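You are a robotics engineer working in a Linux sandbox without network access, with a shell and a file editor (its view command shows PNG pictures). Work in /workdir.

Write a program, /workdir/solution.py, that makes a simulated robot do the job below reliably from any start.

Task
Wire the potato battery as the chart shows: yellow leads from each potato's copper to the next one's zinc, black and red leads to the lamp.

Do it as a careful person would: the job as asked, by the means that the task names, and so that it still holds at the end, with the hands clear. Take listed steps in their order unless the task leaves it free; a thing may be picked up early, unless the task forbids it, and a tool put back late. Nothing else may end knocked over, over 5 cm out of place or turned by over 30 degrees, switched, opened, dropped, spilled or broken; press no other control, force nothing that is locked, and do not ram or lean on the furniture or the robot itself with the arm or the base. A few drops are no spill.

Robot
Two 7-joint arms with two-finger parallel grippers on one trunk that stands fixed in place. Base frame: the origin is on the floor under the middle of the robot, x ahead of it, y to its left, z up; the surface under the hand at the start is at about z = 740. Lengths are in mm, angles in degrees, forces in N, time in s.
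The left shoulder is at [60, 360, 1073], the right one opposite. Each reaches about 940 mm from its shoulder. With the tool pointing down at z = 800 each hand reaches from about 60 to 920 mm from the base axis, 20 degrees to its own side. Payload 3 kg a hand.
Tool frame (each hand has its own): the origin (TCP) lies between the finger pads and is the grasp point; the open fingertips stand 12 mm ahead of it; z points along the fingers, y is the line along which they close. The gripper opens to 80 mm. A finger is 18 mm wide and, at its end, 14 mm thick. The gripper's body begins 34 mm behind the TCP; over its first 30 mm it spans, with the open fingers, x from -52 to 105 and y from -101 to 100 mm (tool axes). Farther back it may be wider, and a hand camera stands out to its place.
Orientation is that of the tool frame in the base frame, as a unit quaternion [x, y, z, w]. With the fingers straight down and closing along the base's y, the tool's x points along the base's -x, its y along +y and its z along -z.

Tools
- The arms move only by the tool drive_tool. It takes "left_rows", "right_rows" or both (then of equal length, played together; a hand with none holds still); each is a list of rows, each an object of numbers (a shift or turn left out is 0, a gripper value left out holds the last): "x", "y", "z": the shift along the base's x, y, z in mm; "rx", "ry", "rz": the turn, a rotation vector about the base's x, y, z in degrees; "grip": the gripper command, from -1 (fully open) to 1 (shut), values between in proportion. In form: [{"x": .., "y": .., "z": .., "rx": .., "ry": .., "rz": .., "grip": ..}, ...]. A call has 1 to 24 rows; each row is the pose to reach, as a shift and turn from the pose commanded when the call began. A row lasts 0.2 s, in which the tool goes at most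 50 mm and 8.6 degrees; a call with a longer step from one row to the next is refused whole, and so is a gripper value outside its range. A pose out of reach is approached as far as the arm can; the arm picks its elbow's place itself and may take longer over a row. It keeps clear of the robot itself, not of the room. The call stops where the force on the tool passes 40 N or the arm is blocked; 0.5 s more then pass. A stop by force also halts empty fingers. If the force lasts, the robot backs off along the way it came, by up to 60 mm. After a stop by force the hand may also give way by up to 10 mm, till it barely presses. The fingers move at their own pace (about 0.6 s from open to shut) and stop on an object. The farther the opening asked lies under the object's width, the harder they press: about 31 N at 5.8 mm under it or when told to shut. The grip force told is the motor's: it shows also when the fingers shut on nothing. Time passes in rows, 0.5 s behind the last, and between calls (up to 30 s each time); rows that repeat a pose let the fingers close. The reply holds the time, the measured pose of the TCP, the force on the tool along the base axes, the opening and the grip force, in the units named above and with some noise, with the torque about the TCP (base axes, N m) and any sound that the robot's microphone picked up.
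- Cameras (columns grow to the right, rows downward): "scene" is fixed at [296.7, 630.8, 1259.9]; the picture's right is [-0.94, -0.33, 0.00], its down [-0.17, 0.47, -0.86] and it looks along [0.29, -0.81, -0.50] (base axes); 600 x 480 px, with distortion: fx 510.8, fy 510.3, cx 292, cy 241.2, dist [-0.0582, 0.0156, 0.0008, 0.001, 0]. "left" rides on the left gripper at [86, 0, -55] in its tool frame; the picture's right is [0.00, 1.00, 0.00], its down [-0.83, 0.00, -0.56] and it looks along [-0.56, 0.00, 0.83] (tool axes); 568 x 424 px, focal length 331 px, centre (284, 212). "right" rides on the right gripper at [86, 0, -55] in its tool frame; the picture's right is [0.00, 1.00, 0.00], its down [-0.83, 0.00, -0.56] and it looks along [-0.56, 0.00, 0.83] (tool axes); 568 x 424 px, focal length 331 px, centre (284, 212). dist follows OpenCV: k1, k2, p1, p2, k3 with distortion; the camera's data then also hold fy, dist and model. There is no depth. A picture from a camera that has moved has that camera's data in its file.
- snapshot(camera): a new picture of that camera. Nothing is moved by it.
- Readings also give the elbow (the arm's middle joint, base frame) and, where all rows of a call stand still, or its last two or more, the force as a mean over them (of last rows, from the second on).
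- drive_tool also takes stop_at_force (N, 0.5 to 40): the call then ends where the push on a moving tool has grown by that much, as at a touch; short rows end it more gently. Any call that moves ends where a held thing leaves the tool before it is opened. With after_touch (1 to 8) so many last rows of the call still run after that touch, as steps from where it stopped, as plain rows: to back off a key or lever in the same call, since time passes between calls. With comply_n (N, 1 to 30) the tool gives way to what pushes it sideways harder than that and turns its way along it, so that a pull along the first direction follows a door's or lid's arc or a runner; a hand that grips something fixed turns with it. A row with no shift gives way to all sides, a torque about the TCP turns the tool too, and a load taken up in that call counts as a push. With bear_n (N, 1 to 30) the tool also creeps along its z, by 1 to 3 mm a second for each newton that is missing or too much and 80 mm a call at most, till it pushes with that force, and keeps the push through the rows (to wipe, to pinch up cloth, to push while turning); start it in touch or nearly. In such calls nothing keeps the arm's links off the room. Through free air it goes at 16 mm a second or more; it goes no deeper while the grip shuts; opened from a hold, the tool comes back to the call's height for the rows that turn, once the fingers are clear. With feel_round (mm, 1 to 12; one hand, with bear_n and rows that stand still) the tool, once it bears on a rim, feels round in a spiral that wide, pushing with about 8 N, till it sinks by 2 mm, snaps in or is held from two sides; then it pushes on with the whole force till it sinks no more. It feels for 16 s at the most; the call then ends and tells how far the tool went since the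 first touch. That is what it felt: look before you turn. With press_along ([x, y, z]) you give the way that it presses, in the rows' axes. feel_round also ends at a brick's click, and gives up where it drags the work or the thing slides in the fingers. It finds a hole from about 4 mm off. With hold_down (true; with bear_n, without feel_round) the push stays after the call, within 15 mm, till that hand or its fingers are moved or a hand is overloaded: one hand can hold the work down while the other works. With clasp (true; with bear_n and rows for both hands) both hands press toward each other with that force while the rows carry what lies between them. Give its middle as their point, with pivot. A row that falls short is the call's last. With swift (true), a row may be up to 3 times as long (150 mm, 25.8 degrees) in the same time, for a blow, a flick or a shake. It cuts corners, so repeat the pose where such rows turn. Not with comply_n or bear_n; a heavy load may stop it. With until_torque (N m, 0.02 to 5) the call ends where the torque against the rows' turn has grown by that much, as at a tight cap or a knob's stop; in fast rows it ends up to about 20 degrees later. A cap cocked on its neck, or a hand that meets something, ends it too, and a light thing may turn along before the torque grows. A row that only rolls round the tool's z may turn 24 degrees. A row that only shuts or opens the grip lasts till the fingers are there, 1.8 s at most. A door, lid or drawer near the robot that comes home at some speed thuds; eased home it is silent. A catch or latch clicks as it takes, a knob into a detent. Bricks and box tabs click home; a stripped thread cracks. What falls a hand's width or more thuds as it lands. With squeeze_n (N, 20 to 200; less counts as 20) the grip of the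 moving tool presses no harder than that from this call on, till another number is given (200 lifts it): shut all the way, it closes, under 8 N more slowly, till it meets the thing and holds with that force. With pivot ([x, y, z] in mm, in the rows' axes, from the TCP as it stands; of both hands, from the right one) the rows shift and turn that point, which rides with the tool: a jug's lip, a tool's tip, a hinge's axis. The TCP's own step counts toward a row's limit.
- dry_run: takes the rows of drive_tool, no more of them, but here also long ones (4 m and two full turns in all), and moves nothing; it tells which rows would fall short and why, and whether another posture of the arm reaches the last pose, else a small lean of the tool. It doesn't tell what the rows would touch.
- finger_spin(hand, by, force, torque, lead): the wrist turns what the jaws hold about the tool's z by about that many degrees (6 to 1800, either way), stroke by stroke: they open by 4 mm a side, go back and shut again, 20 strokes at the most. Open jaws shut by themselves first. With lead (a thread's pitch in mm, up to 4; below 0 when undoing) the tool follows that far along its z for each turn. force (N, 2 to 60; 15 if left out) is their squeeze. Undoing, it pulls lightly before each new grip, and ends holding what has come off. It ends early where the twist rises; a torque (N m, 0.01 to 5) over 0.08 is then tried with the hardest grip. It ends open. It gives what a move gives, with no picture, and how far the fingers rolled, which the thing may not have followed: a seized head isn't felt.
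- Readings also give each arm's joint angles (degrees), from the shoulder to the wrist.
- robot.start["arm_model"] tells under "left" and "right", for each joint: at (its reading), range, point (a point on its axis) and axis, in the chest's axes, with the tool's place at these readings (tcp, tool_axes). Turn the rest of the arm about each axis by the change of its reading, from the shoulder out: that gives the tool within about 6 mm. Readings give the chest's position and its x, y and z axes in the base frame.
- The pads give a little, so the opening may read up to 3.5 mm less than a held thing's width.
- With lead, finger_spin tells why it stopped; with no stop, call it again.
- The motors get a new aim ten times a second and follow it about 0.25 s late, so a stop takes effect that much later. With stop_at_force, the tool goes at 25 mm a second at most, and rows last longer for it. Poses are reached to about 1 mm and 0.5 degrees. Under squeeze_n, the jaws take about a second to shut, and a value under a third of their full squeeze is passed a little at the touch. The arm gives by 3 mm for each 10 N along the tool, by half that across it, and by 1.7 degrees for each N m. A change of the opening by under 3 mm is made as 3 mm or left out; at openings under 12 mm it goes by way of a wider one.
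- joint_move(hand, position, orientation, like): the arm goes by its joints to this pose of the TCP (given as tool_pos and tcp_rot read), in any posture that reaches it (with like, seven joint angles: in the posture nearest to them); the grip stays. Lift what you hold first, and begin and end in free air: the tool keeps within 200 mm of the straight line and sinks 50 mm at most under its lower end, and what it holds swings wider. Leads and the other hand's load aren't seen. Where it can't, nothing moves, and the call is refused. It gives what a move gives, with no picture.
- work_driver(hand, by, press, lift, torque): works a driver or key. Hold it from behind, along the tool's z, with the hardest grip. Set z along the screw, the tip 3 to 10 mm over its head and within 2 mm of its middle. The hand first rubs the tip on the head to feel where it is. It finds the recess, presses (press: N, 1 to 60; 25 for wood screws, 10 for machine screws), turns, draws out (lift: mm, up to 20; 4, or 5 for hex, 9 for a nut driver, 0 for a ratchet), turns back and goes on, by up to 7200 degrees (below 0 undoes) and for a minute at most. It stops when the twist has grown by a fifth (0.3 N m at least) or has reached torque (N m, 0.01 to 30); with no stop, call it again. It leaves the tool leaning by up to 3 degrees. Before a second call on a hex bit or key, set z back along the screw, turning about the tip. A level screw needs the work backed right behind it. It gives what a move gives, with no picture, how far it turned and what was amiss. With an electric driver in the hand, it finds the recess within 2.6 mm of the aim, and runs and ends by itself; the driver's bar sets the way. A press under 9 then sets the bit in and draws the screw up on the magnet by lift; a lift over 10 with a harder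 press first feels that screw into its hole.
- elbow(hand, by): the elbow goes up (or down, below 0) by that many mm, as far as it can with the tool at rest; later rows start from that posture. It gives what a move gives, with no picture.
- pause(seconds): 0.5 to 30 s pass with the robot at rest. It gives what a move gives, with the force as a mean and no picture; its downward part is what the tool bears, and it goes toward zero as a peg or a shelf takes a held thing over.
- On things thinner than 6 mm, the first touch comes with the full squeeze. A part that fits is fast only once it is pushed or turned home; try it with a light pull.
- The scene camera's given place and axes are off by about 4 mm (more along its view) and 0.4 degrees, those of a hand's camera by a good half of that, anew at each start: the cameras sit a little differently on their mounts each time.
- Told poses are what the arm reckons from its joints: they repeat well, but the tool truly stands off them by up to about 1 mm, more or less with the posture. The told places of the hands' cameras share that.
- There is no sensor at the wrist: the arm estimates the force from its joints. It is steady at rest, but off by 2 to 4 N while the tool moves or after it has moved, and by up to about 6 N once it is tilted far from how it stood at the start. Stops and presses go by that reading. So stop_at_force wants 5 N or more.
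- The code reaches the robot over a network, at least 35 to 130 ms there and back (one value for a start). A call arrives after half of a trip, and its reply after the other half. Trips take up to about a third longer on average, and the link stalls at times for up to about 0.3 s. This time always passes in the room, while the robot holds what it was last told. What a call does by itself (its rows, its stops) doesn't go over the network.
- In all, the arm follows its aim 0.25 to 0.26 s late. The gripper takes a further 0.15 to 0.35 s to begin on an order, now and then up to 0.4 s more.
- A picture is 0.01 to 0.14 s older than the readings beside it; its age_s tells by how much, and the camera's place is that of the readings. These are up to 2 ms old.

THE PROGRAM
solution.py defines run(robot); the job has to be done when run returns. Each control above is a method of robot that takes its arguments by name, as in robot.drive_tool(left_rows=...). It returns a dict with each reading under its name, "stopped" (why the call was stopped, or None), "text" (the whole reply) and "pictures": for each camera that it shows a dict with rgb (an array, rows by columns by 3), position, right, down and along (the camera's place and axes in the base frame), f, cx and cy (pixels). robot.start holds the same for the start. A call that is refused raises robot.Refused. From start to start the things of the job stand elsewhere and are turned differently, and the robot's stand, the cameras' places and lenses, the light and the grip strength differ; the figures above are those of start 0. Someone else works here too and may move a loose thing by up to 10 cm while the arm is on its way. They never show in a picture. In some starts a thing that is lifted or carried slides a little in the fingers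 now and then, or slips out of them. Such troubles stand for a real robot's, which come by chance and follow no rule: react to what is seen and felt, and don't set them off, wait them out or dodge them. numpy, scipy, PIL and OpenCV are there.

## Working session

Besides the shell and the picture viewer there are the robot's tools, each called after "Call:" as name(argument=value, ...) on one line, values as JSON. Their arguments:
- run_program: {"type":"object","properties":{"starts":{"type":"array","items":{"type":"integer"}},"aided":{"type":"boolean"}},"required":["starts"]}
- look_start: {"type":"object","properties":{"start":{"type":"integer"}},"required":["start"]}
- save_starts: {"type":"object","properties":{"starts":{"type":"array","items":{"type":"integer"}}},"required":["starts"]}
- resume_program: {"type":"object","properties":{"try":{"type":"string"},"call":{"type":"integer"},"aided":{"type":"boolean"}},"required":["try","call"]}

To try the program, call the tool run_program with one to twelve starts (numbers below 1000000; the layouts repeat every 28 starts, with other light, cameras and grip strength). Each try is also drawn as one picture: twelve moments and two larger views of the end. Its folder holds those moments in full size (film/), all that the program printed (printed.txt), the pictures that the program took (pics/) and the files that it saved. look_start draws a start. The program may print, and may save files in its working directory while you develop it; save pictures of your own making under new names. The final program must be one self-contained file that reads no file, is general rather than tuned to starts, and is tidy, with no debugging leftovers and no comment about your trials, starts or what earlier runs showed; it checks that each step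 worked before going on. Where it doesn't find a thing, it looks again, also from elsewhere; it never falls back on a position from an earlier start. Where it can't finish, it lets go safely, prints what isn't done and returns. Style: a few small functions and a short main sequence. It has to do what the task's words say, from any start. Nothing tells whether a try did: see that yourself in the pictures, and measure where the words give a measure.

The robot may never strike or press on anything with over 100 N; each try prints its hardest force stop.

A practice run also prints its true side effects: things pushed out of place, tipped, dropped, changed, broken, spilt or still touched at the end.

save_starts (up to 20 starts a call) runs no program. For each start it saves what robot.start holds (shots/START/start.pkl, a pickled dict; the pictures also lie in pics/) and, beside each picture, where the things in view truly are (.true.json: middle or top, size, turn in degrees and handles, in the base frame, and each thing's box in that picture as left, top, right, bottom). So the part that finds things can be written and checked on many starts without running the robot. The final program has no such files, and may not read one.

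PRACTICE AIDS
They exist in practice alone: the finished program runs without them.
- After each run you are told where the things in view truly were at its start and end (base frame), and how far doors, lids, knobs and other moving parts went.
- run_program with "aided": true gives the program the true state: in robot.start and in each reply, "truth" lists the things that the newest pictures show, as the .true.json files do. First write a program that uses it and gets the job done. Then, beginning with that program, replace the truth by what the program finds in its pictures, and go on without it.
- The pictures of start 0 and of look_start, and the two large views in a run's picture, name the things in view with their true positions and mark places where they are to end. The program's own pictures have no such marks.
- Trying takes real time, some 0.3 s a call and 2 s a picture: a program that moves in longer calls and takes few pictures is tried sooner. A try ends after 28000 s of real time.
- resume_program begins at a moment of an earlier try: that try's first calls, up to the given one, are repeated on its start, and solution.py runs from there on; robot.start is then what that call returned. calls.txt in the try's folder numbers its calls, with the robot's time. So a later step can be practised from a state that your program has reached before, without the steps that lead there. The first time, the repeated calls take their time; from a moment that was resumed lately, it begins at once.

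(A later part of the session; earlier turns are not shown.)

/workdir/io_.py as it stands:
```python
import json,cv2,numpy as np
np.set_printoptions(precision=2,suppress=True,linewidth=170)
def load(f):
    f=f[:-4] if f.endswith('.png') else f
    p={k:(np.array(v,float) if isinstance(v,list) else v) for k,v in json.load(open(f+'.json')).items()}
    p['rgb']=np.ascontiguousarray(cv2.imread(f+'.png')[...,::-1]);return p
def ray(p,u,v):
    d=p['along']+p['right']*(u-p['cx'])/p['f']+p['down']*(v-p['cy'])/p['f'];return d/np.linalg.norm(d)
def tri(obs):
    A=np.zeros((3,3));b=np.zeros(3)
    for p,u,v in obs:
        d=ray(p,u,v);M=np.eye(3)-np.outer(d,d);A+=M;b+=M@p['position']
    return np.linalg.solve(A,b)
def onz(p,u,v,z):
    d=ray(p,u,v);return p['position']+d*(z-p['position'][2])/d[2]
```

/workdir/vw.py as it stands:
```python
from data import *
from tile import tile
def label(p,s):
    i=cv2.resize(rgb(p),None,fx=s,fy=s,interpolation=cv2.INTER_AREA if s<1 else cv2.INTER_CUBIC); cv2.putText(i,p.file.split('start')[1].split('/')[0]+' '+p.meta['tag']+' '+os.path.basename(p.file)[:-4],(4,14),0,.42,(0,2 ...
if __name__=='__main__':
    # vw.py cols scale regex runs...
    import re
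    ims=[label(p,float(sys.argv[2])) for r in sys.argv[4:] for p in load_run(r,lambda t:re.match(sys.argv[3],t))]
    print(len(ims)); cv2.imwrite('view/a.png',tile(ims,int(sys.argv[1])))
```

```bash
cd /workdir && cat src/80_pass.py src/85_insert.py
```

```text
# ---------------------------------------------------------------- passing a lead between the hands

def hang_point(scenery, hand):
    return np.array([np.clip(scenery.board.middle[0] + 40, 510, 580), 70 * SIDE[hand], scenery.table + 590])


def sideways(hand, pitch=0.0):
    """Tool axes that point at the other hand's side, pitched down, with the camera underneath."""
    return turn(X, SIDE[hand] * pitch) @ frame(-SIDE[hand] * Y, -Z)


def upright(hand, scenery):
    """Tool axes for plugging in: fingers down, the camera on the far side from the other hand."""
    return scenery.board.R @ frame(-Z, SIDE[hand] * Y)


def hold_up(rig, scenery, hand, R=None):
    """Lets the lead in a hand hang free over the middle of the table."""
    position, now = rig.aim[hand]
    R = level_with(now[:, 2], -Z) @ now if R is None else R
    if position[2] < scenery.table + 480:
        rig.move({hand: rig.within_reach(hand, (np.r_[position[:2], scenery.table + 500], R))}, 30)
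    rig.move({hand: (hang_point(scenery, hand), R)}, 30)


def look_across(rig, hand, target, back, spread):
    """Three pictures of what hangs at a target, from side by side."""
    pictures = []
    for aside in (0, -spread, spread):
        rig.move({hand: (target + back * SIDE[hand] * Y + aside * X, sideways(hand))})
        pictures.append(rig.look(hand))
    return pictures


def find_hanging(rig, hand, colour, kinds):
    """The lowest plug of the lead that hangs from the other hand."""
    top = rig.aim[OTHER[hand]][0]
    for below, back in ((290, 220), (230, 170)):
        pictures = look_across(rig, hand, top - below * Z, back, 70)
        plugs = hanging_plugs(pictures, hanging_cord(pictures, colour, top), kinds)
        note(rig, 'hang', *[v for p in plugs for v in (p.kind, p.score, (p.middle - top).round(), round(angle(p.axis, -Z)))])  # dev
        if plugs:
            drops = [top[2] - plug.middle[2] for plug in plugs] + [0]
            if not 140 < drops[0] < CORD + 75 or drops[1] > max(min(drops[0] - 20, CORD + 80 - drops[0]), 80):
                raise Setback("no plug hangs clear of the rest")
            return plugs[0]
    raise Setback("no plug was seen hanging")


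def side_grip(hand, plug):
    """Tool axes for taking a hanging plug from the side."""
    ahead = -SIDE[hand] * Y
    return frame(ahead - plug.axis * (ahead @ plug.axis), plug.axis)


def best_spin(rig, hand, plug):
    """How far the other hand should turn the hanging plug for an easy grasp, with a strip edge-on."""
    def cost(spin):
        turned = plug.in_room((np.zeros(3), turn(Z, spin)))
        R = side_grip(hand, turned)
        askew, rise, roll = np.degrees(np.arcsin([abs(turned.strip @ R[:, 1]), R[2, 2], abs(R[2, 1])]))
        return 0.3 * askew + 2 * max(askew - 25, 0) + max(rise - 15, 0) + 0.5 * max(roll - 25, 0) + 0.1 * abs(spin) + 10 * (spin != 0)

    holder = OTHER[hand]
    position, R = rig.aim[holder]
    spins = sorted(range(-180, 180, 5), key=cost)
    return next((spin for spin in spins if rig.plan(holder, (position, turn(Z, spin) @ R))[2] > 6), 0)


def look_closely(rig, hand, plug):
    pictures = look_across(rig, hand, plug.middle, 75, 45)
    rough = fit_plug(pictures, plug.kind, plug.middle, unit(plug.axis - 0.5 * Z), 4.0, 0.3)
    plug = sharpen(pictures, rough)
    if plug.kind == "copper":
        plug.strip = strip_direction(pictures, plug)
    note(rig, 'near', plug.kind, rough.score, plug.score, plug.axis, plug.strip, true_error(rig, plug))  # dev
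    if rough.score < 0.6:
        raise LostFromSight("the hanging plug was lost from sight")
    return plug


def present(rig, hand, plug):
    """Has the hanging plug turned to suit the hand; returns it as seen from close by."""
    holder = OTHER[hand]
    for tries_left in (3, 2, 1, 0):
        plug = look_closely(rig, hand, plug)
        spin = best_spin(rig, hand, plug)
        if not spin or not tries_left:
            return plug
        note(rig, 'spin', spin)  # dev
        top, R = rig.aim[holder]
        rig.move({hand: (plug.middle + 130 * SIDE[hand] * Y, sideways(hand))})
        for part, rise in ((0.5, 15), (1, 0)):
            M = turn(Z, part * spin)
            rig.move({holder: (plug.middle + M @ (top - plug.middle) + rise * Z, M @ R)})
        rig.wait(1.5)
        plug = Plug(plug.kind, plug.middle, M @ plug.axis)


def check_hold(rig, hand, held):
    """The plug in a hand as it sits now, in the tool's axes."""
    held = fit_held(rig.look(hand), rig.pose(hand), held)
    note(rig, 'hold', hand, rig.width(hand), held.score, held.middle, held.axis[[0, 2]], true_error(rig, held.in_room(rig.pose(hand)), rig.pose(hand)[1]))  # dev
    if not rig.has_plug(hand):
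        raise Setback("the plug slipped from the fingers")
    return held


def catch(rig, hand, colour, kinds):
    """Takes the lowest hanging plug from the side, at its shoulder; returns it in the tool's axes."""
    for _ in range(4):
        rig.grip(hand, 80)
        try:
            plug = present(rig, hand, find_hanging(rig, hand, colour, kinds))
        except LostFromSight:
            continue
        R, shoulder = side_grip(hand, plug), plug.at(BODY / 2 + 0.5)
        rig.move({hand: (shoulder - 60 * R[:, 2], R)})
        rig.grip(hand, 32)
        rig.move({hand: (shoulder, R)}, 15)
        rig.grip(hand, 0)
        if rig.has_plug(hand):
            held = check_hold(rig, hand, plug.in_tool((shoulder, R)))
            if np.linalg.norm(held.middle + BODY / 2 * X) < 4.5 and angle(held.axis, X) < 12:
                return held
        note(rig, 'recatch', rig.width(hand))  # dev
        rig.grip(hand, 40)
        rig.move({hand: (shoulder - 80 * R[:, 2], R)})
    raise Setback("the hanging plug could not be caught")


def swing_round(rig, hand, height, offset, other_R):
    """The hand that has caught a plug tips over and goes to a height, while the other comes round to an offset from it."""
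    holder = OTHER[hand]
    position, above = rig.aim[hand][0], rig.aim[holder][0] - rig.aim[hand][0]
    spans = np.linalg.norm(above), np.linalg.norm(offset)
    halfway = unit(unit(above) + unit(offset)) * min(0.8 * spans[0], spans[1])
    for part, apart in ((0.25, (halfway + 0.8 * above) * 0.55), (0.55, halfway), (1, offset)):
        station = position + part * (height - position[2]) * Z
        rig.move({hand: (station, sideways(hand, V_PITCH * part)), holder: (station + apart, other_R)}, 30)
        if not rig.has_plug(hand):
            raise Setback("the plug slipped from the fingers")


def take_over(rig, scenery, hand):
    """The other hand lowers its end of the lead, lets go and draws back."""
    holder = OTHER[hand]
    span = 0.78 * np.linalg.norm(rig.aim[holder][0] - rig.aim[hand][0])
    apart = np.clip(span, 135, 175)
    swing_round(rig, hand, scenery.table + 520, apart * SIDE[holder] * Y - np.sqrt(max(span ** 2 - apart ** 2, 0)) * Z, rig.aim[holder][1])
    rig.grip(holder, 50)
    rig.shift(holder, (260 - apart) * SIDE[holder] * Y + 50 * Z)


def hand_over(rig, hand, held):
    """Takes the plug from the other hand, from behind and along its axis; returns it in the tool's axes."""
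    giver = OTHER[hand]
    for _ in range(3):
        held = check_hold(rig, giver, held)
        plug, (cosine, _, sine) = held.in_room(rig.pose(giver)), held.axis
        R = frame(plug.axis, -rig.pose(giver)[1][:, 2])
        goal = plug.at(-12 - (held.middle[0] + 10.5 + 9 * abs(sine)) / cosine)
        if np.linalg.norm(goal - plug.middle) > 17 or cosine < 0.8:
            raise Setback("the plug has slid too far in the fingers")
        rig.move({hand: (goal - 150 * R[:, 2], R)})
        rig.grip(hand, 36)
        rig.move({hand: (goal - 50 * R[:, 2], R)})
        rig.move({hand: (goal, R)}, 10)
        rig.grip(hand, 0)
        if rig.has_plug(hand) and rig.width(hand) < 13:
            taken = plug.in_tool(rig.pose(hand))
            rig.grip(giver, 36)
            rig.shift(giver, 20 * R[:, 2] - 70 * rig.aim[giver][1][:, 2], 20)
            rig.shift(giver, 190 * SIDE[giver] * Y)
            return check_hold(rig, hand, taken)
        note(rig, 'regrip', rig.width(hand))  # dev
        rig.look(hand)  # dev
        rig.grip(hand, 36)
        rig.move({hand: (goal - 150 * R[:, 2], R)}, 20)
    raise Setback("the plug could not be handed over")


# ---------------------------------------------------------------- plugging in

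TRIES = [(0, 0, 0), (0, 0, 0), (0, 0, 16), (0, 0, -16), (1.5, 0, 0), (-1.5, 0, 0), (0, 1.5, 0), (0, -1.5, 0), (0, 0, 32), (0, 0, -32)]


def plumb(hand, scenery, held):
    """Tool axes that set the held plug upright, with its strip along the slits."""
    R = upright(hand, scenery)
    R = level_with(R @ held.axis, -Z) @ R
    across, along, _ = R @ held.strip @ scenery.board.R
    return turn(Z, np.degrees(np.arctan(across / (along + 1e-9)))) @ R


def steer(rig, hand, position, R):
    """Goes to a pose and takes out what the joints' friction leaves of the error."""
    rig.move({hand: (position, R)}, 8)
    for _ in range(3):
        error = (position - rig.pose(hand)[0]) * [1, 1, 0]
        if np.linalg.norm(error) > 0.45:
            rig.shift(hand, error)


def sight(rig, hand, scenery, held, hole):
    """Hovers over a hole; returns the held plug and the hole as the hand's camera sees them."""
    for _ in range(3):
        R = plumb(hand, scenery, held)
        rig.move({hand: (hole + 12 * Z - R @ held.at(REACH), R)}, 15)
        before, held = held, check_hold(rig, hand, held)
        if angle(before.axis, held.axis) < 3 and np.linalg.norm(before.middle - held.middle) < 3:
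            break
    picture = rig.look(hand)
    pixel = find_hole(picture, hole, 4) if scenery.board.local(hole)[1] < 150 else find_socket(picture, hole, 3)
    note(rig, 'sight', None if pixel is None else picture.on_level(pixel, hole[2]) - hole)  # dev
    return held, hole if pixel is None else picture.on_level(pixel, hole[2])


def enters(rig, hand, touch, R):
    """Presses the tip lightly down from where it touches; tells whether it sinks in."""
    steer(rig, hand, touch + 3 * Z, R)
    above, free, sunk = rig.aim[hand][0], rig.force(hand), 0
    for depths in ((5, 7, 9), (11,), (13,), (15,), (17,), (19,)):
        rig.drive({hand: [(above - depth * Z, R) for depth in depths + depths[-1:]]})
        sunk, push = touch[2] - rig.pose(hand)[0][2], (rig.force(hand) - free)[2]
        note(rig, 'probe', depths[-1] - 3, sunk, rig.force(hand) - free)  # dev
        if not 2.5 < sunk < 7 or push > 17:
            break
    return sunk >= 7


def push_home(rig, hand, limit):
    """Pushes straight down, giving way sideways; tells whether the plug was heard to snap in."""
    for _ in range(14):
        position, R = rig.aim[hand]
        rig.drive({hand: [(position + 0.15 * rig.force(hand) * [1, 1, 0] - 2 * Z, R)] * 2})
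        snapped = "snap" in rig.state["text"]
        if snapped or rig.force(hand)[2] > limit:
            break
    note(rig, 'push', snapped, rig.pose(hand)[0][2], rig.force(hand))  # dev
    rig.move({hand: (rig.pose(hand)[0], R)})
    return snapped


def press_sleeve(rig, hand, scenery, hole):
    """Sets the fingertips round the sleeve and presses on the plug's back."""
    rig.grip(hand, 22)
    rig.shift(hand, (hole[2] + BODY + 26 - rig.aim[hand][0][2]) * Z, 10)
    rig.move({hand: (hole + (BODY + 26) * Z, level_with(rig.aim[hand][1][:, 2], -Z) @ rig.aim[hand][1])}, 10)
    rig.grip(hand, 8)
    return push_home(rig, hand, 34)


def find_way_in(rig, hand, scenery, held, hole):
    """Gets the tip into the hole. Where it stands on the rim instead, that shows just where the tip is."""
    tip = held.at(REACH)
    for ahead, aside, spin in TRIES:
        R = turn(Z, spin * (held.kind == "copper")) @ plumb(hand, scenery, held)
        if enters(rig, hand, hole + R @ ([ahead, aside, 0] - tip), R):
            return
        picture, pose = rig.look(hand), rig.pose(hand)
        held = check_hold(rig, hand, held)
        tip = held.at(REACH)
        felt = (picture.on_level(picture.project(pose[0] + pose[1] @ tip), hole[2]) - pose[0]) @ pose[1]
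        note(rig, 'felt', felt - tip, (pose[0] + pose[1] @ felt - hole) @ pose[1])  # dev
        tip = felt if np.linalg.norm(felt - tip) < 3.5 else tip
        rig.move({hand: (pose[0] + 6 * Z, pose[1])})
        if abs(held.axis[0]) > 0.4:
            break
    raise Setback("the plug did not enter its hole")


def plug_in(rig, hand, scenery, held, hole):
    """Pushes the plug that a hand holds just above a hole into it, lets go and rises."""
    held, hole = sight(rig, hand, scenery, held, hole)
    find_way_in(rig, hand, scenery, held, hole)
    snapped = push_home(rig, hand, 23) or press_sleeve(rig, hand, scenery, hole)
    rig.grip(hand, 24)
    rig.shift(hand, 70 * Z, 20)
    rig.look(hand)  # dev
    if not snapped:
        raise Setback("the plug did not snap in")


def carry_to(rig, scenery, hand, hole, partner=None):
    """Brings the held plug to just above a hole; the partner hand keeps its offset."""
    R = upright(hand, scenery)
    for rise, step in ((130, 35), (20, 20)):
        goals = {hand: (hole + (GRIP_APART + TIP + rise) * Z, R)}
        if partner:
            goals[partner] = beside(rig, partner, goals[hand][0])
        rig.move(goals, step)


def beside(rig, helper, position):
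    """Where the helper holds a lead's second plug while the first is plugged in."""
    return rig.within_reach(helper, (position + 150 * SIDE[helper] * Y + 130 * Z, sideways(helper, V_PITCH)))
```

```bash
cd /workdir && cat src/95_main.py devlib.py data.py vi.py
```

```text
# ---------------------------------------------------------------- the job

class Job:
    """The wiring, with what is known of its state."""

    def __init__(self, rig, scenery):
        self.rig, self.scenery = rig, scenery
        self.holes = {name: scenery.board.point(local) for name, local in HOLES.items()}
        self.home, self.loose, self.failures = set(), set(), []
        self.layout, self.tethered, self.setbacks = None, False, 0

    def look_round(self):
        """Surveys the table and checks which holes have a plug in them."""
        rig = self.rig
        rig.tag = 'survey%d' % (len(self.home) // 2 + 10 * self.setbacks)  # dev
        self.layout, self.loose = Layout(survey(rig, self.scenery.board.middle), self.scenery), set()
        rig.move({hand: rest(hand) for hand in HANDS})
        for kind, name in (end for _, ends in LEADS for end in ends.items()):
            plug = self.layout.standing(self.holes[name], kind)
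            proud = plug.at(BODY / 2)[2] - self.holes[name][2]
            if name in self.home or plug.score > 0.55: note(rig, 'stands', name, plug.score, proud)  # dev
            if plug.score < 0.4 or (plug.score > 0.6 and proud > 3.5):
                self.home.discard(name)
            if plug.score > 0.6 and name not in self.home:
                self.loose.add(name)

    def open_leads(self):
        return [(colour, ends) for colour, ends in LEADS if not self.home.issuperset(ends.values())]

    def inserters(self, ends):
        """The hands that reach both holes with ease, or else the one that reaches them best."""
        def stretch(hand):
            return max(self.rig.stretch(hand, (self.holes[name] + 40 * Z, upright(hand, self.scenery))) for name in ends.values())

        return [hand for hand in HANDS if stretch(hand) < EASY_REACH - 25] or [min(HANDS, key=stretch)]

    def fetch(self, colour, ends):
        """Takes a lead off the table; returns the hand that then has one of its plugs along its axis, and the plug."""
        rig, scenery, inserters = self.rig, self.scenery, self.inserters(ends)
        seated = [self.holes[name] for name in self.home | self.loose]
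        grasp, holder = choose_grasp(rig, scenery, GraspFinder(self.layout, seated).grasps(colour, self.failures), inserters)
        note(rig, 'GRASP', colour, holder, inserters, grasp.plug and grasp.plug.kind, scenery.board.local(grasp.target).round(), grasp.cost)  # dev
        self.failures.append(grasp.target)
        take(rig, scenery, holder, grasp, colour)
        while True:
            hold_up(rig, scenery, holder)
            holder = OTHER[holder]
            held = catch(rig, holder, colour, list(ends))
            take_over(rig, scenery, holder)
            if OTHER[holder] in inserters:
                return OTHER[holder], hand_over(rig, OTHER[holder], held)

    def seat(self, hand, held, name, partner=None):
        carry_to(self.rig, self.scenery, hand, self.holes[name], partner)
        self.tethered = True
        plug_in(self.rig, hand, self.scenery, held, self.holes[name])
        self.home.add(name)
        note(self.rig, 'SEATED', name)  # dev

    def seat_both(self, hand, first, colour, ends):
        """The other hand catches the lead's second plug and keeps it ready while the first goes in."""
        rig, scenery, helper = self.rig, self.scenery, OTHER[hand]
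        hold_up(rig, scenery, hand, upright(hand, scenery))
        second = catch(rig, helper, colour, [kind for kind in ends if kind != first.kind])
        swing_round(rig, helper, scenery.table + 380, 150 * SIDE[hand] * Y - 130 * Z, upright(hand, scenery))
        self.seat(hand, first, ends[first.kind], helper)
        rig.shift(hand, 130 * Z + 20 * SIDE[hand] * Y)
        self.seat(hand, hand_over(rig, hand, second), ends[second.kind])

    def wire(self, colour, ends):
        """Wires one lead. One that is partly plugged in is taken by a standing plug."""
        standing = sorted((kind for kind in ends if ends[kind] in self.home | self.loose), key=lambda kind: ends[kind] in self.home)
        self.tethered = len(standing) == 2
        self.rig.tag = 'lead%d' % (len(self.home) // 2 + 10 * self.setbacks)  # dev
        if not standing:
            return self.seat_both(*self.fetch(colour, ends), colour, ends)
        hand, name = self.inserters(ends)[0], ends[standing[0]]
        note(self.rig, 'PULL', name)  # dev
        self.home.discard(name)
        held = pull_out(self.rig, self.scenery, hand, standing[0], self.holes[name], (0, 50, -50)[self.setbacks % 3])
        if self.tethered:
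            return self.seat(hand, held, name)
        lift(self.rig, self.scenery, hand)
        self.seat_both(hand, held, colour, ends)

    def let_go(self):
        """Sets down whatever the hands hold: close to the board if it is plugged in, else at the table's end."""
        rig = self.rig
        shut = sorted((hand for hand in HANDS if rig.shut[hand]), key=lambda hand: (rig.has_plug(hand), rig.pose(hand)[0][2]))
        for hand in shut[::-1] if self.tethered else []:
            position = rig.pose(hand)[0]
            creep(rig, hand, np.r_[position[:2], min(position[2], self.scenery.table + 120)], 20, 8)
            rig.grip(hand, 30)
        if shut and not self.tethered:
            if len(shut) == 2:
                rig.grip(shut[0], 40)
                rig.shift(shut[0], -70 * rig.aim[shut[0]][1][:, 2], 20)
            withdraw(rig, self.scenery, OTHER[shut[-1]])
            park(rig, self.scenery, shut[-1], self.layout)

    def clear_hands(self):
        for hand in sorted(HANDS, key=lambda hand: -self.rig.pose(hand)[0][2]):
            withdraw(self.rig, self.scenery, hand)
            self.rig.grip(hand, 80)


def withdraw(rig, scenery, hand):
    """Takes an empty hand up and out to its resting place."""
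    try:
        position, R = rig.pose(hand)
        above = rig.within_reach(hand, (np.r_[position[:2], max(position[2], scenery.table + 300)], R))[0]
        for station in (position + min(above[2] - position[2], 70) * Z, above, np.r_[rest(hand)[0][:2], above[2]]):
            rig.move({hand: (station, R)})
        rig.move({hand: rest(hand)})
    except Setback as trouble:
        note(rig, 'WITHDRAW', hand, trouble)  # dev
        position, R = rest(hand)
        rig.state = rig.robot.joint_move(hand=hand, position=position.tolist(), orientation=Rotation.from_matrix(R).as_quat().tolist(),
                                         like=np.degrees(rig.arms[hand].zero).tolist())
        rig.aim[hand] = rig.pose(hand)


def attempt(rig, step, *arguments):
    """Runs a step; tells whether it worked."""
    try:
        step(*arguments)
        return True
    except (Setback, rig.robot.Refused) as trouble:
        print(f"{rig.state['t']:.0f} s: {trouble}")
        note(rig, 'SETBACK', trouble)  # dev
        return False


def work(job):
    """Wires lead after lead till a survey shows all plugs in their holes."""
    rig = job.rig
    while job.setbacks < PATIENCE:
        looked = attempt(rig, job.look_round)
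        if looked and not job.open_leads():
            return
        if not (looked and attempt(rig, job.wire, *job.open_leads()[0])):
            job.setbacks += 1
            rig.tag = 'undo%d' % job.setbacks  # dev
            for hand in HANDS: rig.look(hand)  # dev
            attempt(rig, job.let_go)
        attempt(rig, job.clear_hands)


def run(robot):
    rig = Rig(robot)
    record(rig)  # dev
    rig.tag = 'ready'  # dev
    job = Job(rig, get_ready(rig))
    save_state(rig, job.scenery)  # dev
    work(job)
    for colour, ends in job.open_leads():
        print(f"Not done: the {colour} lead between", " and ".join(ends.values()))
    note(rig, 'END', len(job.home), job.setbacks)  # dev
import glob,pickle,sys,time
for _f in sorted(glob.glob('/workdir/src/*.py')): exec(compile(open(_f).read(),_f,'exec'))
np.set_printoptions(precision=2,suppress=True,linewidth=170)
class _R:
    def __init__(s,r,start): s.__dict__['r']=r; s.__dict__['start']=start
    def __getattr__(s,k): return getattr(s.r,k)
def resumed(robot):
    S=pickle.load(open('/workdir/shots/0/start.pkl','rb'))
    rig=Rig(_R(robot,S)); rig.wait(.5); rig.aim={h:rig.pose(h) for h in HANDS}; return rig
def rep(rig,h,tag=''):
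    o=rig.state; note(rig,tag,h,'t',o['t'],(o['stopped'] or '')[:40],o[h+'_tool_pos'],'F',o[h+'_contact_force'],'w',o[h+'_grip_width'],[l[:150] for l in o['text'].split('\n') if 'sound' in l or 'felt' in l or 'heard' in l or 'short' in l])
def truth(rig,cam,name='plug'):
    return [t for t in rig.robot.snapshot(camera=cam).get('truth',[]) if name in t['name']]
def record(rig):
    """logs each picture's meta data (and truth) in order"""
    log=[]; rig.tag=''
    def look(hand):
        o=rig.robot.snapshot(camera=hand); d=o['pictures'][hand]
        log.append(dict(hand=hand,width=rig.width(hand),corr=rig.correction[hand],tint=rig.tint[hand],truth=o.get('truth'),tag=rig.tag,t=rig.state['t'],poses={h:rig.pose(h) for h in HANDS}))
        rig.truth=o.get('truth'); rig.nlook=len(log)-1
        with open('looks.pkl','ab') as f: pickle.dump(log[-1],f)
        log[-1]=None
        return Picture(d,hand,rig.width(hand),rig.correction[hand],rig.tint[hand])
    rig.look=look
def save_state(rig,sc): pickle.dump((rig.correction,rig.tint,sc.board.middle,sc.board.R,{k:v for k,v in sc.__dict__.items() if k!="board"}),open("state.pkl","wb"))
def load_state(run,rig=None):
    c,t,m,R,d=pickle.load(open(run+"/state.pkl","rb")); sc=Scenery.__new__(Scenery); sc.__dict__.update(d); sc.board=Board(m); sc.board.R=R
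    if rig: rig.correction,rig.tint=c,t
    return sc
def _fmt(v):
    if isinstance(v,np.ndarray): return '['+' '.join(_fmt(x) for x in v)+']'
    if isinstance(v,(float,np.floating)): return ('%.2f'%v if abs(v)<1.5 else '%.1f'%v).rstrip('0').rstrip('.')
    return str(v)
def note(rig,*a):
    with open('notes.txt','a') as f: print('%4.0f'%rig.state['t'],'#%d'%getattr(rig,'nlook',0),*[_fmt(v) for v in a],file=f)
    if a[0] in ('END',): print(*a,rig.state['t'])
def true_error(rig,plug,R=np.eye(3)):
    T=[t for t in (rig.truth or []) if 'plug' in t['name'] and np.linalg.norm(t['centre']-plug.middle)<30]
    if not T: return ''
    t=min(T,key=lambda t:np.linalg.norm(t['centre']-plug.middle)); s=''
    if plug.kind=='copper' and t['tilt']<12: s=' yaw %d/%d'%(np.degrees(np.arctan2(plug.strip[1],plug.strip[0]))%180,t['yaw']%180)
    return 'err'+_fmt(((plug.at(5.5)-t['centre'])@R).round(1))+' tilt %d/%d'%(angle(plug.axis,-Z),t['tilt'])+s
from devlib import *
from io_ import load
import os
def load_survey(run):
    f=run+'/cal.pkl'
    pics=[Picture(load(f),'left' if 'left' in f else 'right',80,np.zeros(6),USUAL_TINT) for f in sorted(glob.glob(run+'/pics/*.png')) if '000_' not in f and 'scene' not in f]
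    if not os.path.exists(f):
        b,c=calibrate(pics,rough_board(pics[:2])); pickle.dump((b.middle,rotvec(b.R)[2],c),open(f,'wb'))
    m,y,c=pickle.load(open(f,'rb')); b=Board(m,y)
    for p in pics: p.correct(c[p.hand])
    for h in HANDS:
        t=tint_of([p for p in pics if p.hand==h],b)
        for p in pics:
            if p.hand==h: p.balance(t)
    return b,pics
def rgb(p): return np.ascontiguousarray(p.rgb[...,::-1])
RUNS=sorted(glob.glob('/workdir/runs/01[01]_start*'),key=lambda r:int(r.split('start')[1]))
def read_log(run):
    f=open(run+'/looks.pkl','rb'); log=[]
    try:
        while True: log.append(pickle.load(f))
    except (EOFError,pickle.UnpicklingError): pass
    return log[0] if isinstance(log[0],list) else log
def load_run(run,tag=None,idx=None):
    """pictures of a recorded run, each with .meta"""
    log=read_log(run); files=sorted([f for f in glob.glob(run+'/pics/*.png') if not os.path.basename(f).startswith('000_')],key=lambda f:int(os.path.basename(f).split('_')[0]))[-len(log):]
    out=[]
    for i,(f,m) in enumerate(zip(files,log)):
        m['i']=i
        if idx is not None and i not in idx: continue
        if tag is None or (tag(m['tag']) if callable(tag) else m['tag']==tag):
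            p=Picture(load(f),m['hand'],m['width'],m['corr'],m['tint']); p.meta=m; p.file=f; out.append(p)
    return out
from vw import *
# vi.py run cols scale i j a-b ...   (look indices as in notes.txt)
idx=[k for a in sys.argv[4:] for k in (range(int(a.split('-')[0]),int(a.split('-')[1])+1) if '-' in a else [int(a)])]
ims=[]
for p in load_run('runs/'+sys.argv[1],idx=set(idx)):
    i=cv2.resize(rgb(p),None,fx=float(sys.argv[3]),fy=float(sys.argv[3]),interpolation=cv2.INTER_AREA); cv2.putText(i,'#%d %s %d'%(p.meta['i'],p.hand,p.meta['t']),(4,14),0,.45,(0,255,0),1); ims.append(i)
cv2.imwrite('view/a.png',tile(ims,int(sys.argv[2])))
```

View /workdir/start0/pics/000_scene.png

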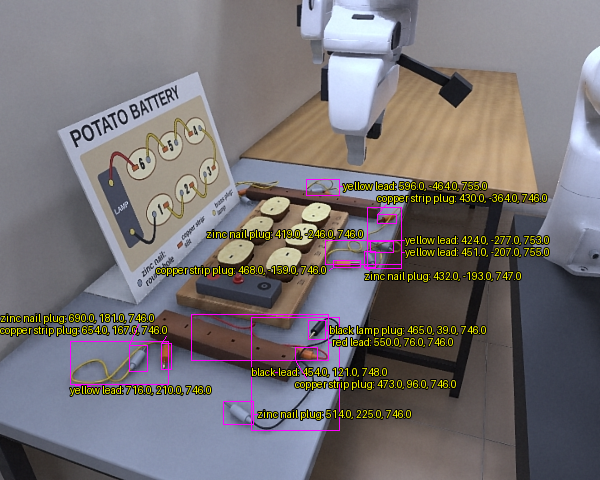

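```bash
cd /workdir && grep -v "stands\|probe" runs/020_start0/notes.txt | cut -c1-170 | head -230
```

```text
  98 #53 GRASP yellow left ['left', 'right'] None [-109 16 -18] -18.9
 148 #59 hang zinc 0.83 [-13 -14 -294] 17
 153 #62 near zinc 0.83 0.62 [-0.27 0.11 -0.96] [0 0 0] err[1.4 0.1 -0] tilt 17/17
 158 #63 hold right 12 0.53 [-13.2 -1.14 0.57] [1 -0.06] err[0.3 -0.6 0.3] tilt 15/17
 167 #64 hold right 12 0.53 [-8.2 -1.05 -1.24] [1 -0.07] err[4.6 -1.3 -0.8] tilt 53/51
 180 #65 hold left 12 0.56 [-2.2 0.14 10.8] [0.01 1] err[-1.6 0.2 0.7] tilt 53/51
 195 #68 hang copper 1.07 [11 -4 -299] 21
 200 #71 near copper 0.91 0.67 [-0.32 0.17 -0.93] [-0.8 0.47 0.36] err[1.2 0.6 -0.1] tilt 21/20
 200 #71 spin 120
 212 #74 near copper 0.92 0.73 [0.05 -0.33 -0.94] [-0.07 -0.94 0.32] err[1.7 1.7 0.6] tilt 19/20
 218 #75 hold right 12 0.43 [-14.5 -1.27 1.9] [0.99 -0.13] err[-1.8 -0.8 2.5] tilt 26/21
 232 #76 hold left 12 0.56 [-0.5 0.42 11.4] [0.01 1] err[-0.4 0.5 0] tilt 0/0
 232 #77 sight [-0.42 0.42 0]
 245 #77 push True 811.5 [-1 0.4 15.7]
 248 #78 SEATED 2Zn
 250 #79 hold right 12 0.47 [-14.8 -0.73 2.7] [0.99 -0.13] err[-2.4 -0.6 2.7] tilt 57/51
 266 #80 hold left 12 0.69 [1.5 -0.08 11.8] [-0.1 0.99] err[-0.9 -0.1 0.3] tilt 51/51
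 276 #81 hold left 12 0.72 [2 0.55 11.7] [-0.09 1] err[-0.3 0.4 0.9] tilt 0/0 yaw 90/89
 276 #82 sight [-0.25 0.37 0]
 289 #82 push True 811.2 [-0.1 0 8]
 293 #83 SEATED 1Cu
 350 #104 GRASP yellow right ['right'] None [91 -232 -11] -11.4
 398 #110 hang copper 0.96 [10 -1 -167] 9 zinc 0.95 [-3 4 -165] 40
 398 #110 SETBACK no plug hangs clear of the rest
 473 #133 GRASP yellow right ['right'] None [-199 -217 -21] 15
 521 #139 hang zinc 0.94 [-0 16 -294] 15
 526 #142 near zinc 0.9 0.66 [0.3 -0.08 -0.95] [0 0 0] err[0.1 0.5 -0.8] tilt 17/18
 532 #143 hold left 11.8 0.78 [-13.7 0.77 -0.7] [1 0] err[1 0.4 0.1] tilt 18/19
 540 #144 hold left 11.8 0.69 [-13.4 0.3 -0.42] [1 0] err[1 0.8 0.1] tilt 49/51
 556 #145 hold right 12 0.55 [-0.63 1.21 8.3] [0.1 0.99] err[-0.5 1.4 0.3] tilt 55/51
 569 #148 hang copper 1.12 [2 9 -299] 16
 574 #151 near copper 0.96 0.66 [0.12 -0.28 -0.95] [-0.27 0.91 -0.31] err[0.8 -0.3 -0.3] tilt 17/18
 580 #152 hold left 12 0.59 [-12.3 0.56 -0.93] [1 -0.01] err[1.3 0.9 -0.9] tilt 18/18
 590 #153 hold right 12 0.53 [2.7 -1.36 7.8] [0.04 1] err[1.9 -1.7 -0.4] tilt 3/5
 591 #154 hold right 12 0.61 [2.1 -1.2 8.1] [0.04 1] err[1.7 -1.7 -0.2] tilt 0/1
 591 #155 sight [0.62 0.09 0]
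 604 #155 push True 809.6 [-2.2 -1 16.4]
 608 #156 SEATED 3Zn
 610 #157 hold left 12 0.57 [-11.8 0.57 -0.09] [1 -0.01] err[2.1 0.5 -0.6] tilt 50/50
 627 #158 hold right 12 0.65 [-0.21 1.38 9.4] [-0 1] err[-0.6 1.4 -0.1] tilt 50/50
 637 #159 hold right 12 0.48 [0.44 -1.28 10.4] [0.08 1] err[-0.8 -0.8 1.4] tilt 4/3 yaw 90/83
 638 #160 hold right 12 0.56 [2.2 -1.34 9] [0.06 1] err[0.7 -0.7 -0.4] tilt 1/1 yaw 90/83
 638 #161 sight None
 643 #163 hold right 12 0.59 [4.1 -1.13 7.4] [0.04 1] err[3 -1.2 -2.2] tilt 1/2 yaw 90/85
 643 #163 felt [1.6 -0.02 -1.7] [2.4 -0.73 -0.17]
 646 #165 hold right 12.2 0.61 [3.3 -1.28 7.7] [0.12 0.99] err[2 -1.7 -0.8] tilt 4/7 yaw 90/86
 646 #165 felt [2.5 -0.04 -2.8] [3 -0.72 -0.11]
 651 #167 hold right 12 0.56 [3.1 -1.47 7.9] [0.15 0.99] err[1.5 -1.5 -1.1] tilt 1/2 yaw 105/101
 651 #167 felt [1.6 -0.04 -1.8] [2.4 -0.78 -0.28]
 656 #169 hold right 12 0.64 [2.2 -1.39 7.9] [0.17 0.99] err[0.4 -1.2 0.1] tilt 1/1 yaw 74/69
 656 #169 felt [-0.32 0 0.37] [-3.1 -0.43 0.47]
 670 #169 push True 807.8 [1.1 0.5 20]
 674 #170 SEATED 2Cu
 728 #191 GRASP yellow right ['right'] None [35 -439 -32] 45.4
 777 #197 hang zinc 0.92 [17 -6 -276] 28
 782 #200 near zinc 0.86 0.68 [-0.06 0.24 -0.97] [0 0 0] 
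 788 #201 hold left 12 0.7 [-13.9 0.48 0.05] [1 -0] 
 796 #202 hold left 12 0.74 [-13.5 0.41 0.44] [1 0.01] 
 809 #203 hold right 12 0.55 [-1.31 1.09 9.1] [0.21 0.98] 
 822 #206 hang copper 1.06 [9 10 -276] 22
 826 #209 near copper 0.97 0.65 [0.11 -0.25 -0.96] [-0.78 0.57 -0.24] 
 826 #209 spin -50
 836 #212 near copper 0.92 0.67 [-0.12 -0.25 -0.96] [-0.03 0.97 -0.25] 
 842 #213 hold left 11.8 0.61 [-13.8 0.46 -0.54] [1 0.01] 
 853 #214 hold right 12 0.4 [-1.25 -1.01 10] [0.22 0.98] 
 853 #215 sight [0.43 0.24 0]
 856 #217 hold right 12 0.41 [-0.78 -1.33 9.7] [0.2 0.98] 
 856 #217 felt [1.5 -0.02 -1.7] [2 -0.69 -0.45]
 859 #219 hold right 12 0.42 [0.03 -1.37 8.9] [0.13 0.99] 
 859 #219 felt [1.08 -0.02 -1.19] [-1.9 -0.31 0.38]
 864 #221 hold right 12 0.52 [1.9 -1.04 8.1] [0.06 1] 
 864 #221 felt [-0.07 -0 0.09] [-1.7 -0.14 0.23]
 868 #223 hold right 12 0.55 [0.83 -1.14 8.5] [0.04 1] 
 868 #223 felt [0.49 -0.02 -0.52] [-2 -0.54 0.13]
 884 #223 push True 808.1 [-1.4 1.4 19.9]
 887 #224 SEATED 4Zn
 890 #225 hold left 11.8 0.6 [-14 0.67 0.2] [1 0.01] 
 906 #226 hold right 12 0.59 [1.27 1.8 7.4] [0.04 1] 
 915 #227 hold right 12 0.57 [3.8 -0.88 7] [-0.01 1] 
 916 #228 hold right 12 0.62 [3.9 -1.48 6.9] [0.01 1] 
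 916 #229 sight None
 921 #231 hold right 12 0.66 [3 -1 7.8] [0.04 1] 
 921 #231 felt [2.2 -0.04 -2.4] [2.5 -0.51 -0]
 926 #233 hold right 12.2 0.62 [2.4 -1.1 7.7] [0.04 1] 
 926 #233 felt [-0.1 0 0.11] [-3.5 -0.17 0.15]
 942 #233 push True 808.6 [-1.2 0.6 23.7]
 946 #234 SEATED 3Cu
1001 #255 GRASP yellow right ['right'] copper [-27 -266 -41] 26.5
1053 #261 hang zinc 0.94 [-31 13 -335] 24
1058 #264 near zinc 0.88 0.7 [0.13 0.25 -0.96] [0 0 0] 
1063 #265 hold left 11.8 0.67 [-14.7 0.13 -0.04] [1 -0.01] 
1071 #266 hold left 11.8 0.74 [-14.3 0.27 0.26] [1 0.01] 
1090 #267 hold right 11.5 0.53 [-0.31 1.5 9.2] [0.1 1] 
1102 #270 hang copper 1.04 [0 4 -298] 4
1106 #273 near copper 0.87 0.66 [0.04 0.03 -1] [-0.99 -0.1 -0.04] 
1106 #273 spin 85
1117 #276 near copper 0.88 0.73 [-0.02 0.02 -1] [-0.17 0.98 0.03] 
1123 #277 hold left 12 0.63 [-12.6 0.38 -0.01] [1 -0.03] 
1134 #278 hold right 11.5 0.32 [-12 -0.28 15.6] [-0.14 0.99] 
1135 #279 hold right 11.5 0.45 [0.97 -0.95 10.2] [0.05 1] 
1136 #280 hold right 11.5 0.47 [1.1 -1.11 9.6] [0.05 1] 
1136 #281 sight [0.66 -0.1 0]
1150 #281 push True 808.9 [0.9 0.2 14.9]
1154 #282 SEATED 5Zn
1156 #283 hold left 12 0.57 [-12.8 0.71 0.3] [1 -0.01] err[1 1 -0.6] tilt 50/51
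1172 #284 hold right 12 0.59 [0.97 1.28 9.2] [-0.01 1] 
1182 #285 hold right 12 0.59 [1.9 -1.12 9.6] [-0 1] err[0.7 -1.2 0.6] tilt 0/1 yaw 90/88
1182 #286 sight [0.47 -0.2 0]
1196 #286 push True 809.7 [-1.5 -0.3 13]
1199 #287 SEATED 4Cu
1252 #308 GRASP yellow left ['right'] None [88 326 -41] 30
1299 #314 hang
1304 #317 hang
1304 #317 SETBACK no plug was seen hanging
1376 #340 GRASP yellow left ['right'] None [132 441 -37] 30
1425 #346 hang zinc 0.89 [20 -1 -274] 12
1430 #349 near zinc 0.84 0.61 [0.23 0 -0.97] [0 0 0] err[1.5 0.3 0.2] tilt 13/14
1435 #350 hold right 12 0.49 [-13.3 -1.5 1.03] [1 -0.05] err[0.8 -1.8 0.6] tilt 14/14
1454 #353 hang copper 1.08 [9 42 -319] 27
1458 #356 near copper 0.92 0.64 [-0.42 -0.27 -0.87] [-0.88 0.35 0.32] err[0.5 1.2 -0.5] tilt 29/28
1458 #356 spin -75
1469 #359 near copper 0.85 0.77 [-0.35 0.29 -0.89] [-0.32 -0.93 -0.18] err[0.4 -0.6 -0.1] tilt 27/28
1475 #360 hold left 11.8 0.66 [-14 0.99 0.41] [1 0.01] err[-0.5 0.5 0.7] tilt 26/27
1484 #361 hold left 11.8 0.61 [-13.9 0.41 0.7] [1 0.01] err[-0.3 0.1 1.4] tilt 49/51
1499 #362 hold right 11.8 0.59 [0.76 1.33 9.1] [0.01 1] err[0.1 1 -0.5] tilt 49/51
1512 #365 hang zinc 0.98 [20 17 -290] 17
1516 #368 near zinc 0.88 0.6 [-0.11 -0.29 -0.95] [0 0 0] err[-0.1 0.4 -0.9] tilt 18/18
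1522 #369 hold left 12 0.71 [-13.4 0.71 -0.84] [1 0.01] err[1.5 0.7 -1.2] tilt 18/17
1532 #370 hold right 11.8 0.62 [1.8 -0.98 9.9] [0.04 1] err[0.7 -0.9 0.8] tilt 2/1 yaw 89/87
1532 #371 sight [0.42 -0.24 0]
1546 #371 push True 810.4 [0 -0.7 15.3]
1550 #372 SEATED 5Cu
1551 #373 hold left 12 0.7 [-14.1 0.34 0.49] [1 0.01] err[0.1 0.8 0.3] tilt 49/50
1569 #374 hold right 12 0.58 [0.74 1.45 7.1] [0.03 1] err[0.4 1.5 -0.9] tilt 50/50
1578 #375 hold right 12 0.56 [1.48 -1.3 7.9] [0.03 1] err[1.2 -0.8 0.7] tilt 0/1
1578 #376 sight [0.49 -0.23 0]
1591 #376 push True 808.1 [2 1.5 16.6]
1594 #377 SEATED 6Zn
1650 #398 GRASP black left ['left', 'right'] None [-168 322 -37] 58
1700 #404 hang black 0.94 [4 -18 -192] 22
1705 #407 near black 0.88 0.75 [0.29 -0.18 -0.94] [0 0 0] err[0.8 0 -0.3] tilt 19/20
1711 #408 hold right 11.8 0.54 [-17.3 -1.25 3.1] [0.99 -0.13] err[-2.3 -1 2.7] tilt 24/22
1711 #408 recatch 11.8
1722 #411 hang black 0.69 [6 -23 -199] 22 zinc 0.87 [1 19 -129] 25
1726 #414 near black 0.87 0.74 [0.29 -0.18 -0.94] [0 0 0] err[1 0.3 0.1] tilt 19/20
1732 #415 hold right 11.8 0.54 [-15.8 -1.35 2.8] [0.99 -0.13] err[-1.5 -1.5 2.1] tilt 24/22
1739 #416 hold right 11.8 0.53 [-7.6 -1.27 -0.79] [0.99 -0.14] err[7.4 -1 -1.8] tilt 58/51
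1756 #417 hold left 12 0.7 [-1.6 -0.22 10.5] [-0.09 1] err[-2 -0 2] tilt 52/51
1769 #420 hang zinc 0.96 [5 -6 -298] 16
1774 #423 near zinc 0.84 0.59 [0.17 0.2 -0.97] [0 0 0] err[1.7 0.1 0.1] tilt 15/14
1779 #424 hold right 12 0.55 [-6.2 -1.33 -1.7] [0.99 -0.13] err[7.8 -1.5 -2.6] tilt 11/15
1779 #424 recatch 12
1789 #427 hang zinc 0.96 [5 -7 -299] 17
1793 #430 near zinc 0.86 0.59 [0.2 0.22 -0.96] [0 0 0] err[1.8 0.2 0.2] tilt 17/16
1800 #431 hold right 12 0.55 [-12.4 -1.04 -0.71] [1 -0.02] err[0.7 -1.8 0.4] tilt 17/18
1811 #432 hold left 11.5 0.67 [-0.95 0.38 10.9] [-0.1 0.99] err[-2 0.3 2.3] tilt 0/2
1811 #433 sight [-0.25 0.76 0]
1823 #433 push True 813.5 [-0.8 0.6 11.3]
1826 #434 SEATED black socket
1827 #435 hold right 12 0.47 [-12.9 -1.21 1.09] [1 -0.06] err[-0.3 -1.4 1.1] tilt 53/51
1844 #436 hold left 12 0.65 [0.11 0.13 12.2] [-0.01 1] err[-1.4 -0.1 0.8] tilt 53/51
1854 #437 hold left 12 0.6 [0.57 0.62 12.2] [-0.02 1] err[-1 0.2 1.2] tilt 0/2
1854 #438 sight [-0.08 0.64 0]
1867 #438 push True 810.8 [0.1 0.2 13.8]
1871 #439 SEATED 1Zn
1927 #460 GRASP red left ['left', 'right'] None [-168 266 -43] 83.9
1969 #466 hang red 0.84 [3 -5 -318] 23
1975 #469 near red 0.96 0.67 [-0.23 0.24 -0.94] [0 0 0] err[2.2 -0.6 0.5] tilt 19/19
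1981 #470 hold right 12 0.55 [-6.5 -0.84 1.28] [0.96 -0.29] err[6.3 -1.1 0.2] tilt 13/18
1981 #470 recatch 12
1990 #473 hang red 1.08 [2 -1 -317] 20
1995 #476 near red 0.97 0.67 [-0.23 0.24 -0.94] [0 0 0] err[2.1 -0.2 0.6] tilt 19/19
2001 #477 hold right 12 0.53 [-8.1 -1.06 -0.77] [0.99 -0.12] err[4.3 -1.1 -0.9] tilt 14/19
2001 #477 recatch 12
2010 #480 hang red 1.11 [2 -2 -317] 19
2016 #483 near red 0.97 0.68 [-0.23 0.23 -0.94] [0 0 0] err[1.2 0.1 0.3] tilt 19/19
2021 #484 hold right 12 0.54 [-8.7 -1.06 -0.63] [0.99 -0.13] err[4.6 -1.3 -1.2] tilt 14/18
2021 #484 recatch 12
2030 #487 hang red 0.91 [3 1 -318] 13
2035 #490 near red 0.98 0.68 [-0.23 0.24 -0.94] [0 0 0] err[1.1 0.7 0.5] tilt 19/19
2041 #491 hold right 12 0.53 [-16.3 -1.24 2.8] [0.99 -0.13] err[-2.9 -1.4 2.6] tilt 14/18
2041 #491 recatch 12
2043 #491 SETBACK the hanging plug could not be caught
2116 #514 GRASP red left ['left', 'right'] None [-114 413 -39] 30
2164 #520 hang copper 1.01 [15 -11 -298] 23
2168 #523 near copper 0.89 0.7 [-0.12 -0.32 -0.94] [-0.69 -0.65 0.31] err[1.3 0.1 0.9] tilt 19/20
2168 #523 spin 45
2177 #526 near copper 0.93 0.72 [0.12 -0.29 -0.95] [-0.03 0.95 -0.3] err[1.2 0.1 0.5] tilt 18/20
2183 #527 hold right 11.8 0.47 [-13.9 -1.08 2.1] [0.99 -0.12] err[-1.1 -1 1.1] tilt 25/21
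2192 #528 hold right 11.8 0.47 [-7.9 -0.93 -0.62] [0.99 -0.12] err[5.1 -1.7 -0.7] tilt 56/51
2206 #529 hold left 12 0.63 [-1.4 -0.04 11.5] [-0.09 1] err[-1.7 0.1 1.1] tilt 51/51
2219 #532 hang red 1.06 [5 -10 -288] 19
2223 #535 near red 1 0.72 [0.31 -0.05 -0.95] [0 0 0] err[1.7 0.1 -0.2] tilt 18/18
2229 #536 hold right 11.8 0.54 [-15.3 -0.98 1.4] [0.98 -0.17] err[0.6 -1.4 1.4] tilt 20/20
2239 #537 hold left 12 0.66 [-0.61 0.44 11.6] [-0.08 1] err[-1.3 0.6 1] tilt 0/0 yaw 89/92
2239 #538 sight [-0.12 0.41 0]
2251 #538 push True 811.3 [-2 1.2 10.3]
2255 #539 SEATED 6Cu
2256 #540 hold right 11.8 0.52 [-17.5 -1.3 2.6] [0.98 -0.19] err[-2.3 -1.1 2.4] tilt 60/51
2273 #541 hold left 12 0.58 [2.8 0.06 10.5] [-0.16 0.99] err[-0.2 0.5 0.2] tilt 51/51
2283 #542 hold left 12 0.66 [2.8 0.41 10.8] [-0.16 0.99] err[-1 0 0.4] tilt 0/1
2283 #543 sight [-0.26 0.25 0]
2295 #543 push True 814.1 [0 0.5 12.7]
2299 #544 SEATED red socket
2353 #565 END 14 3
```

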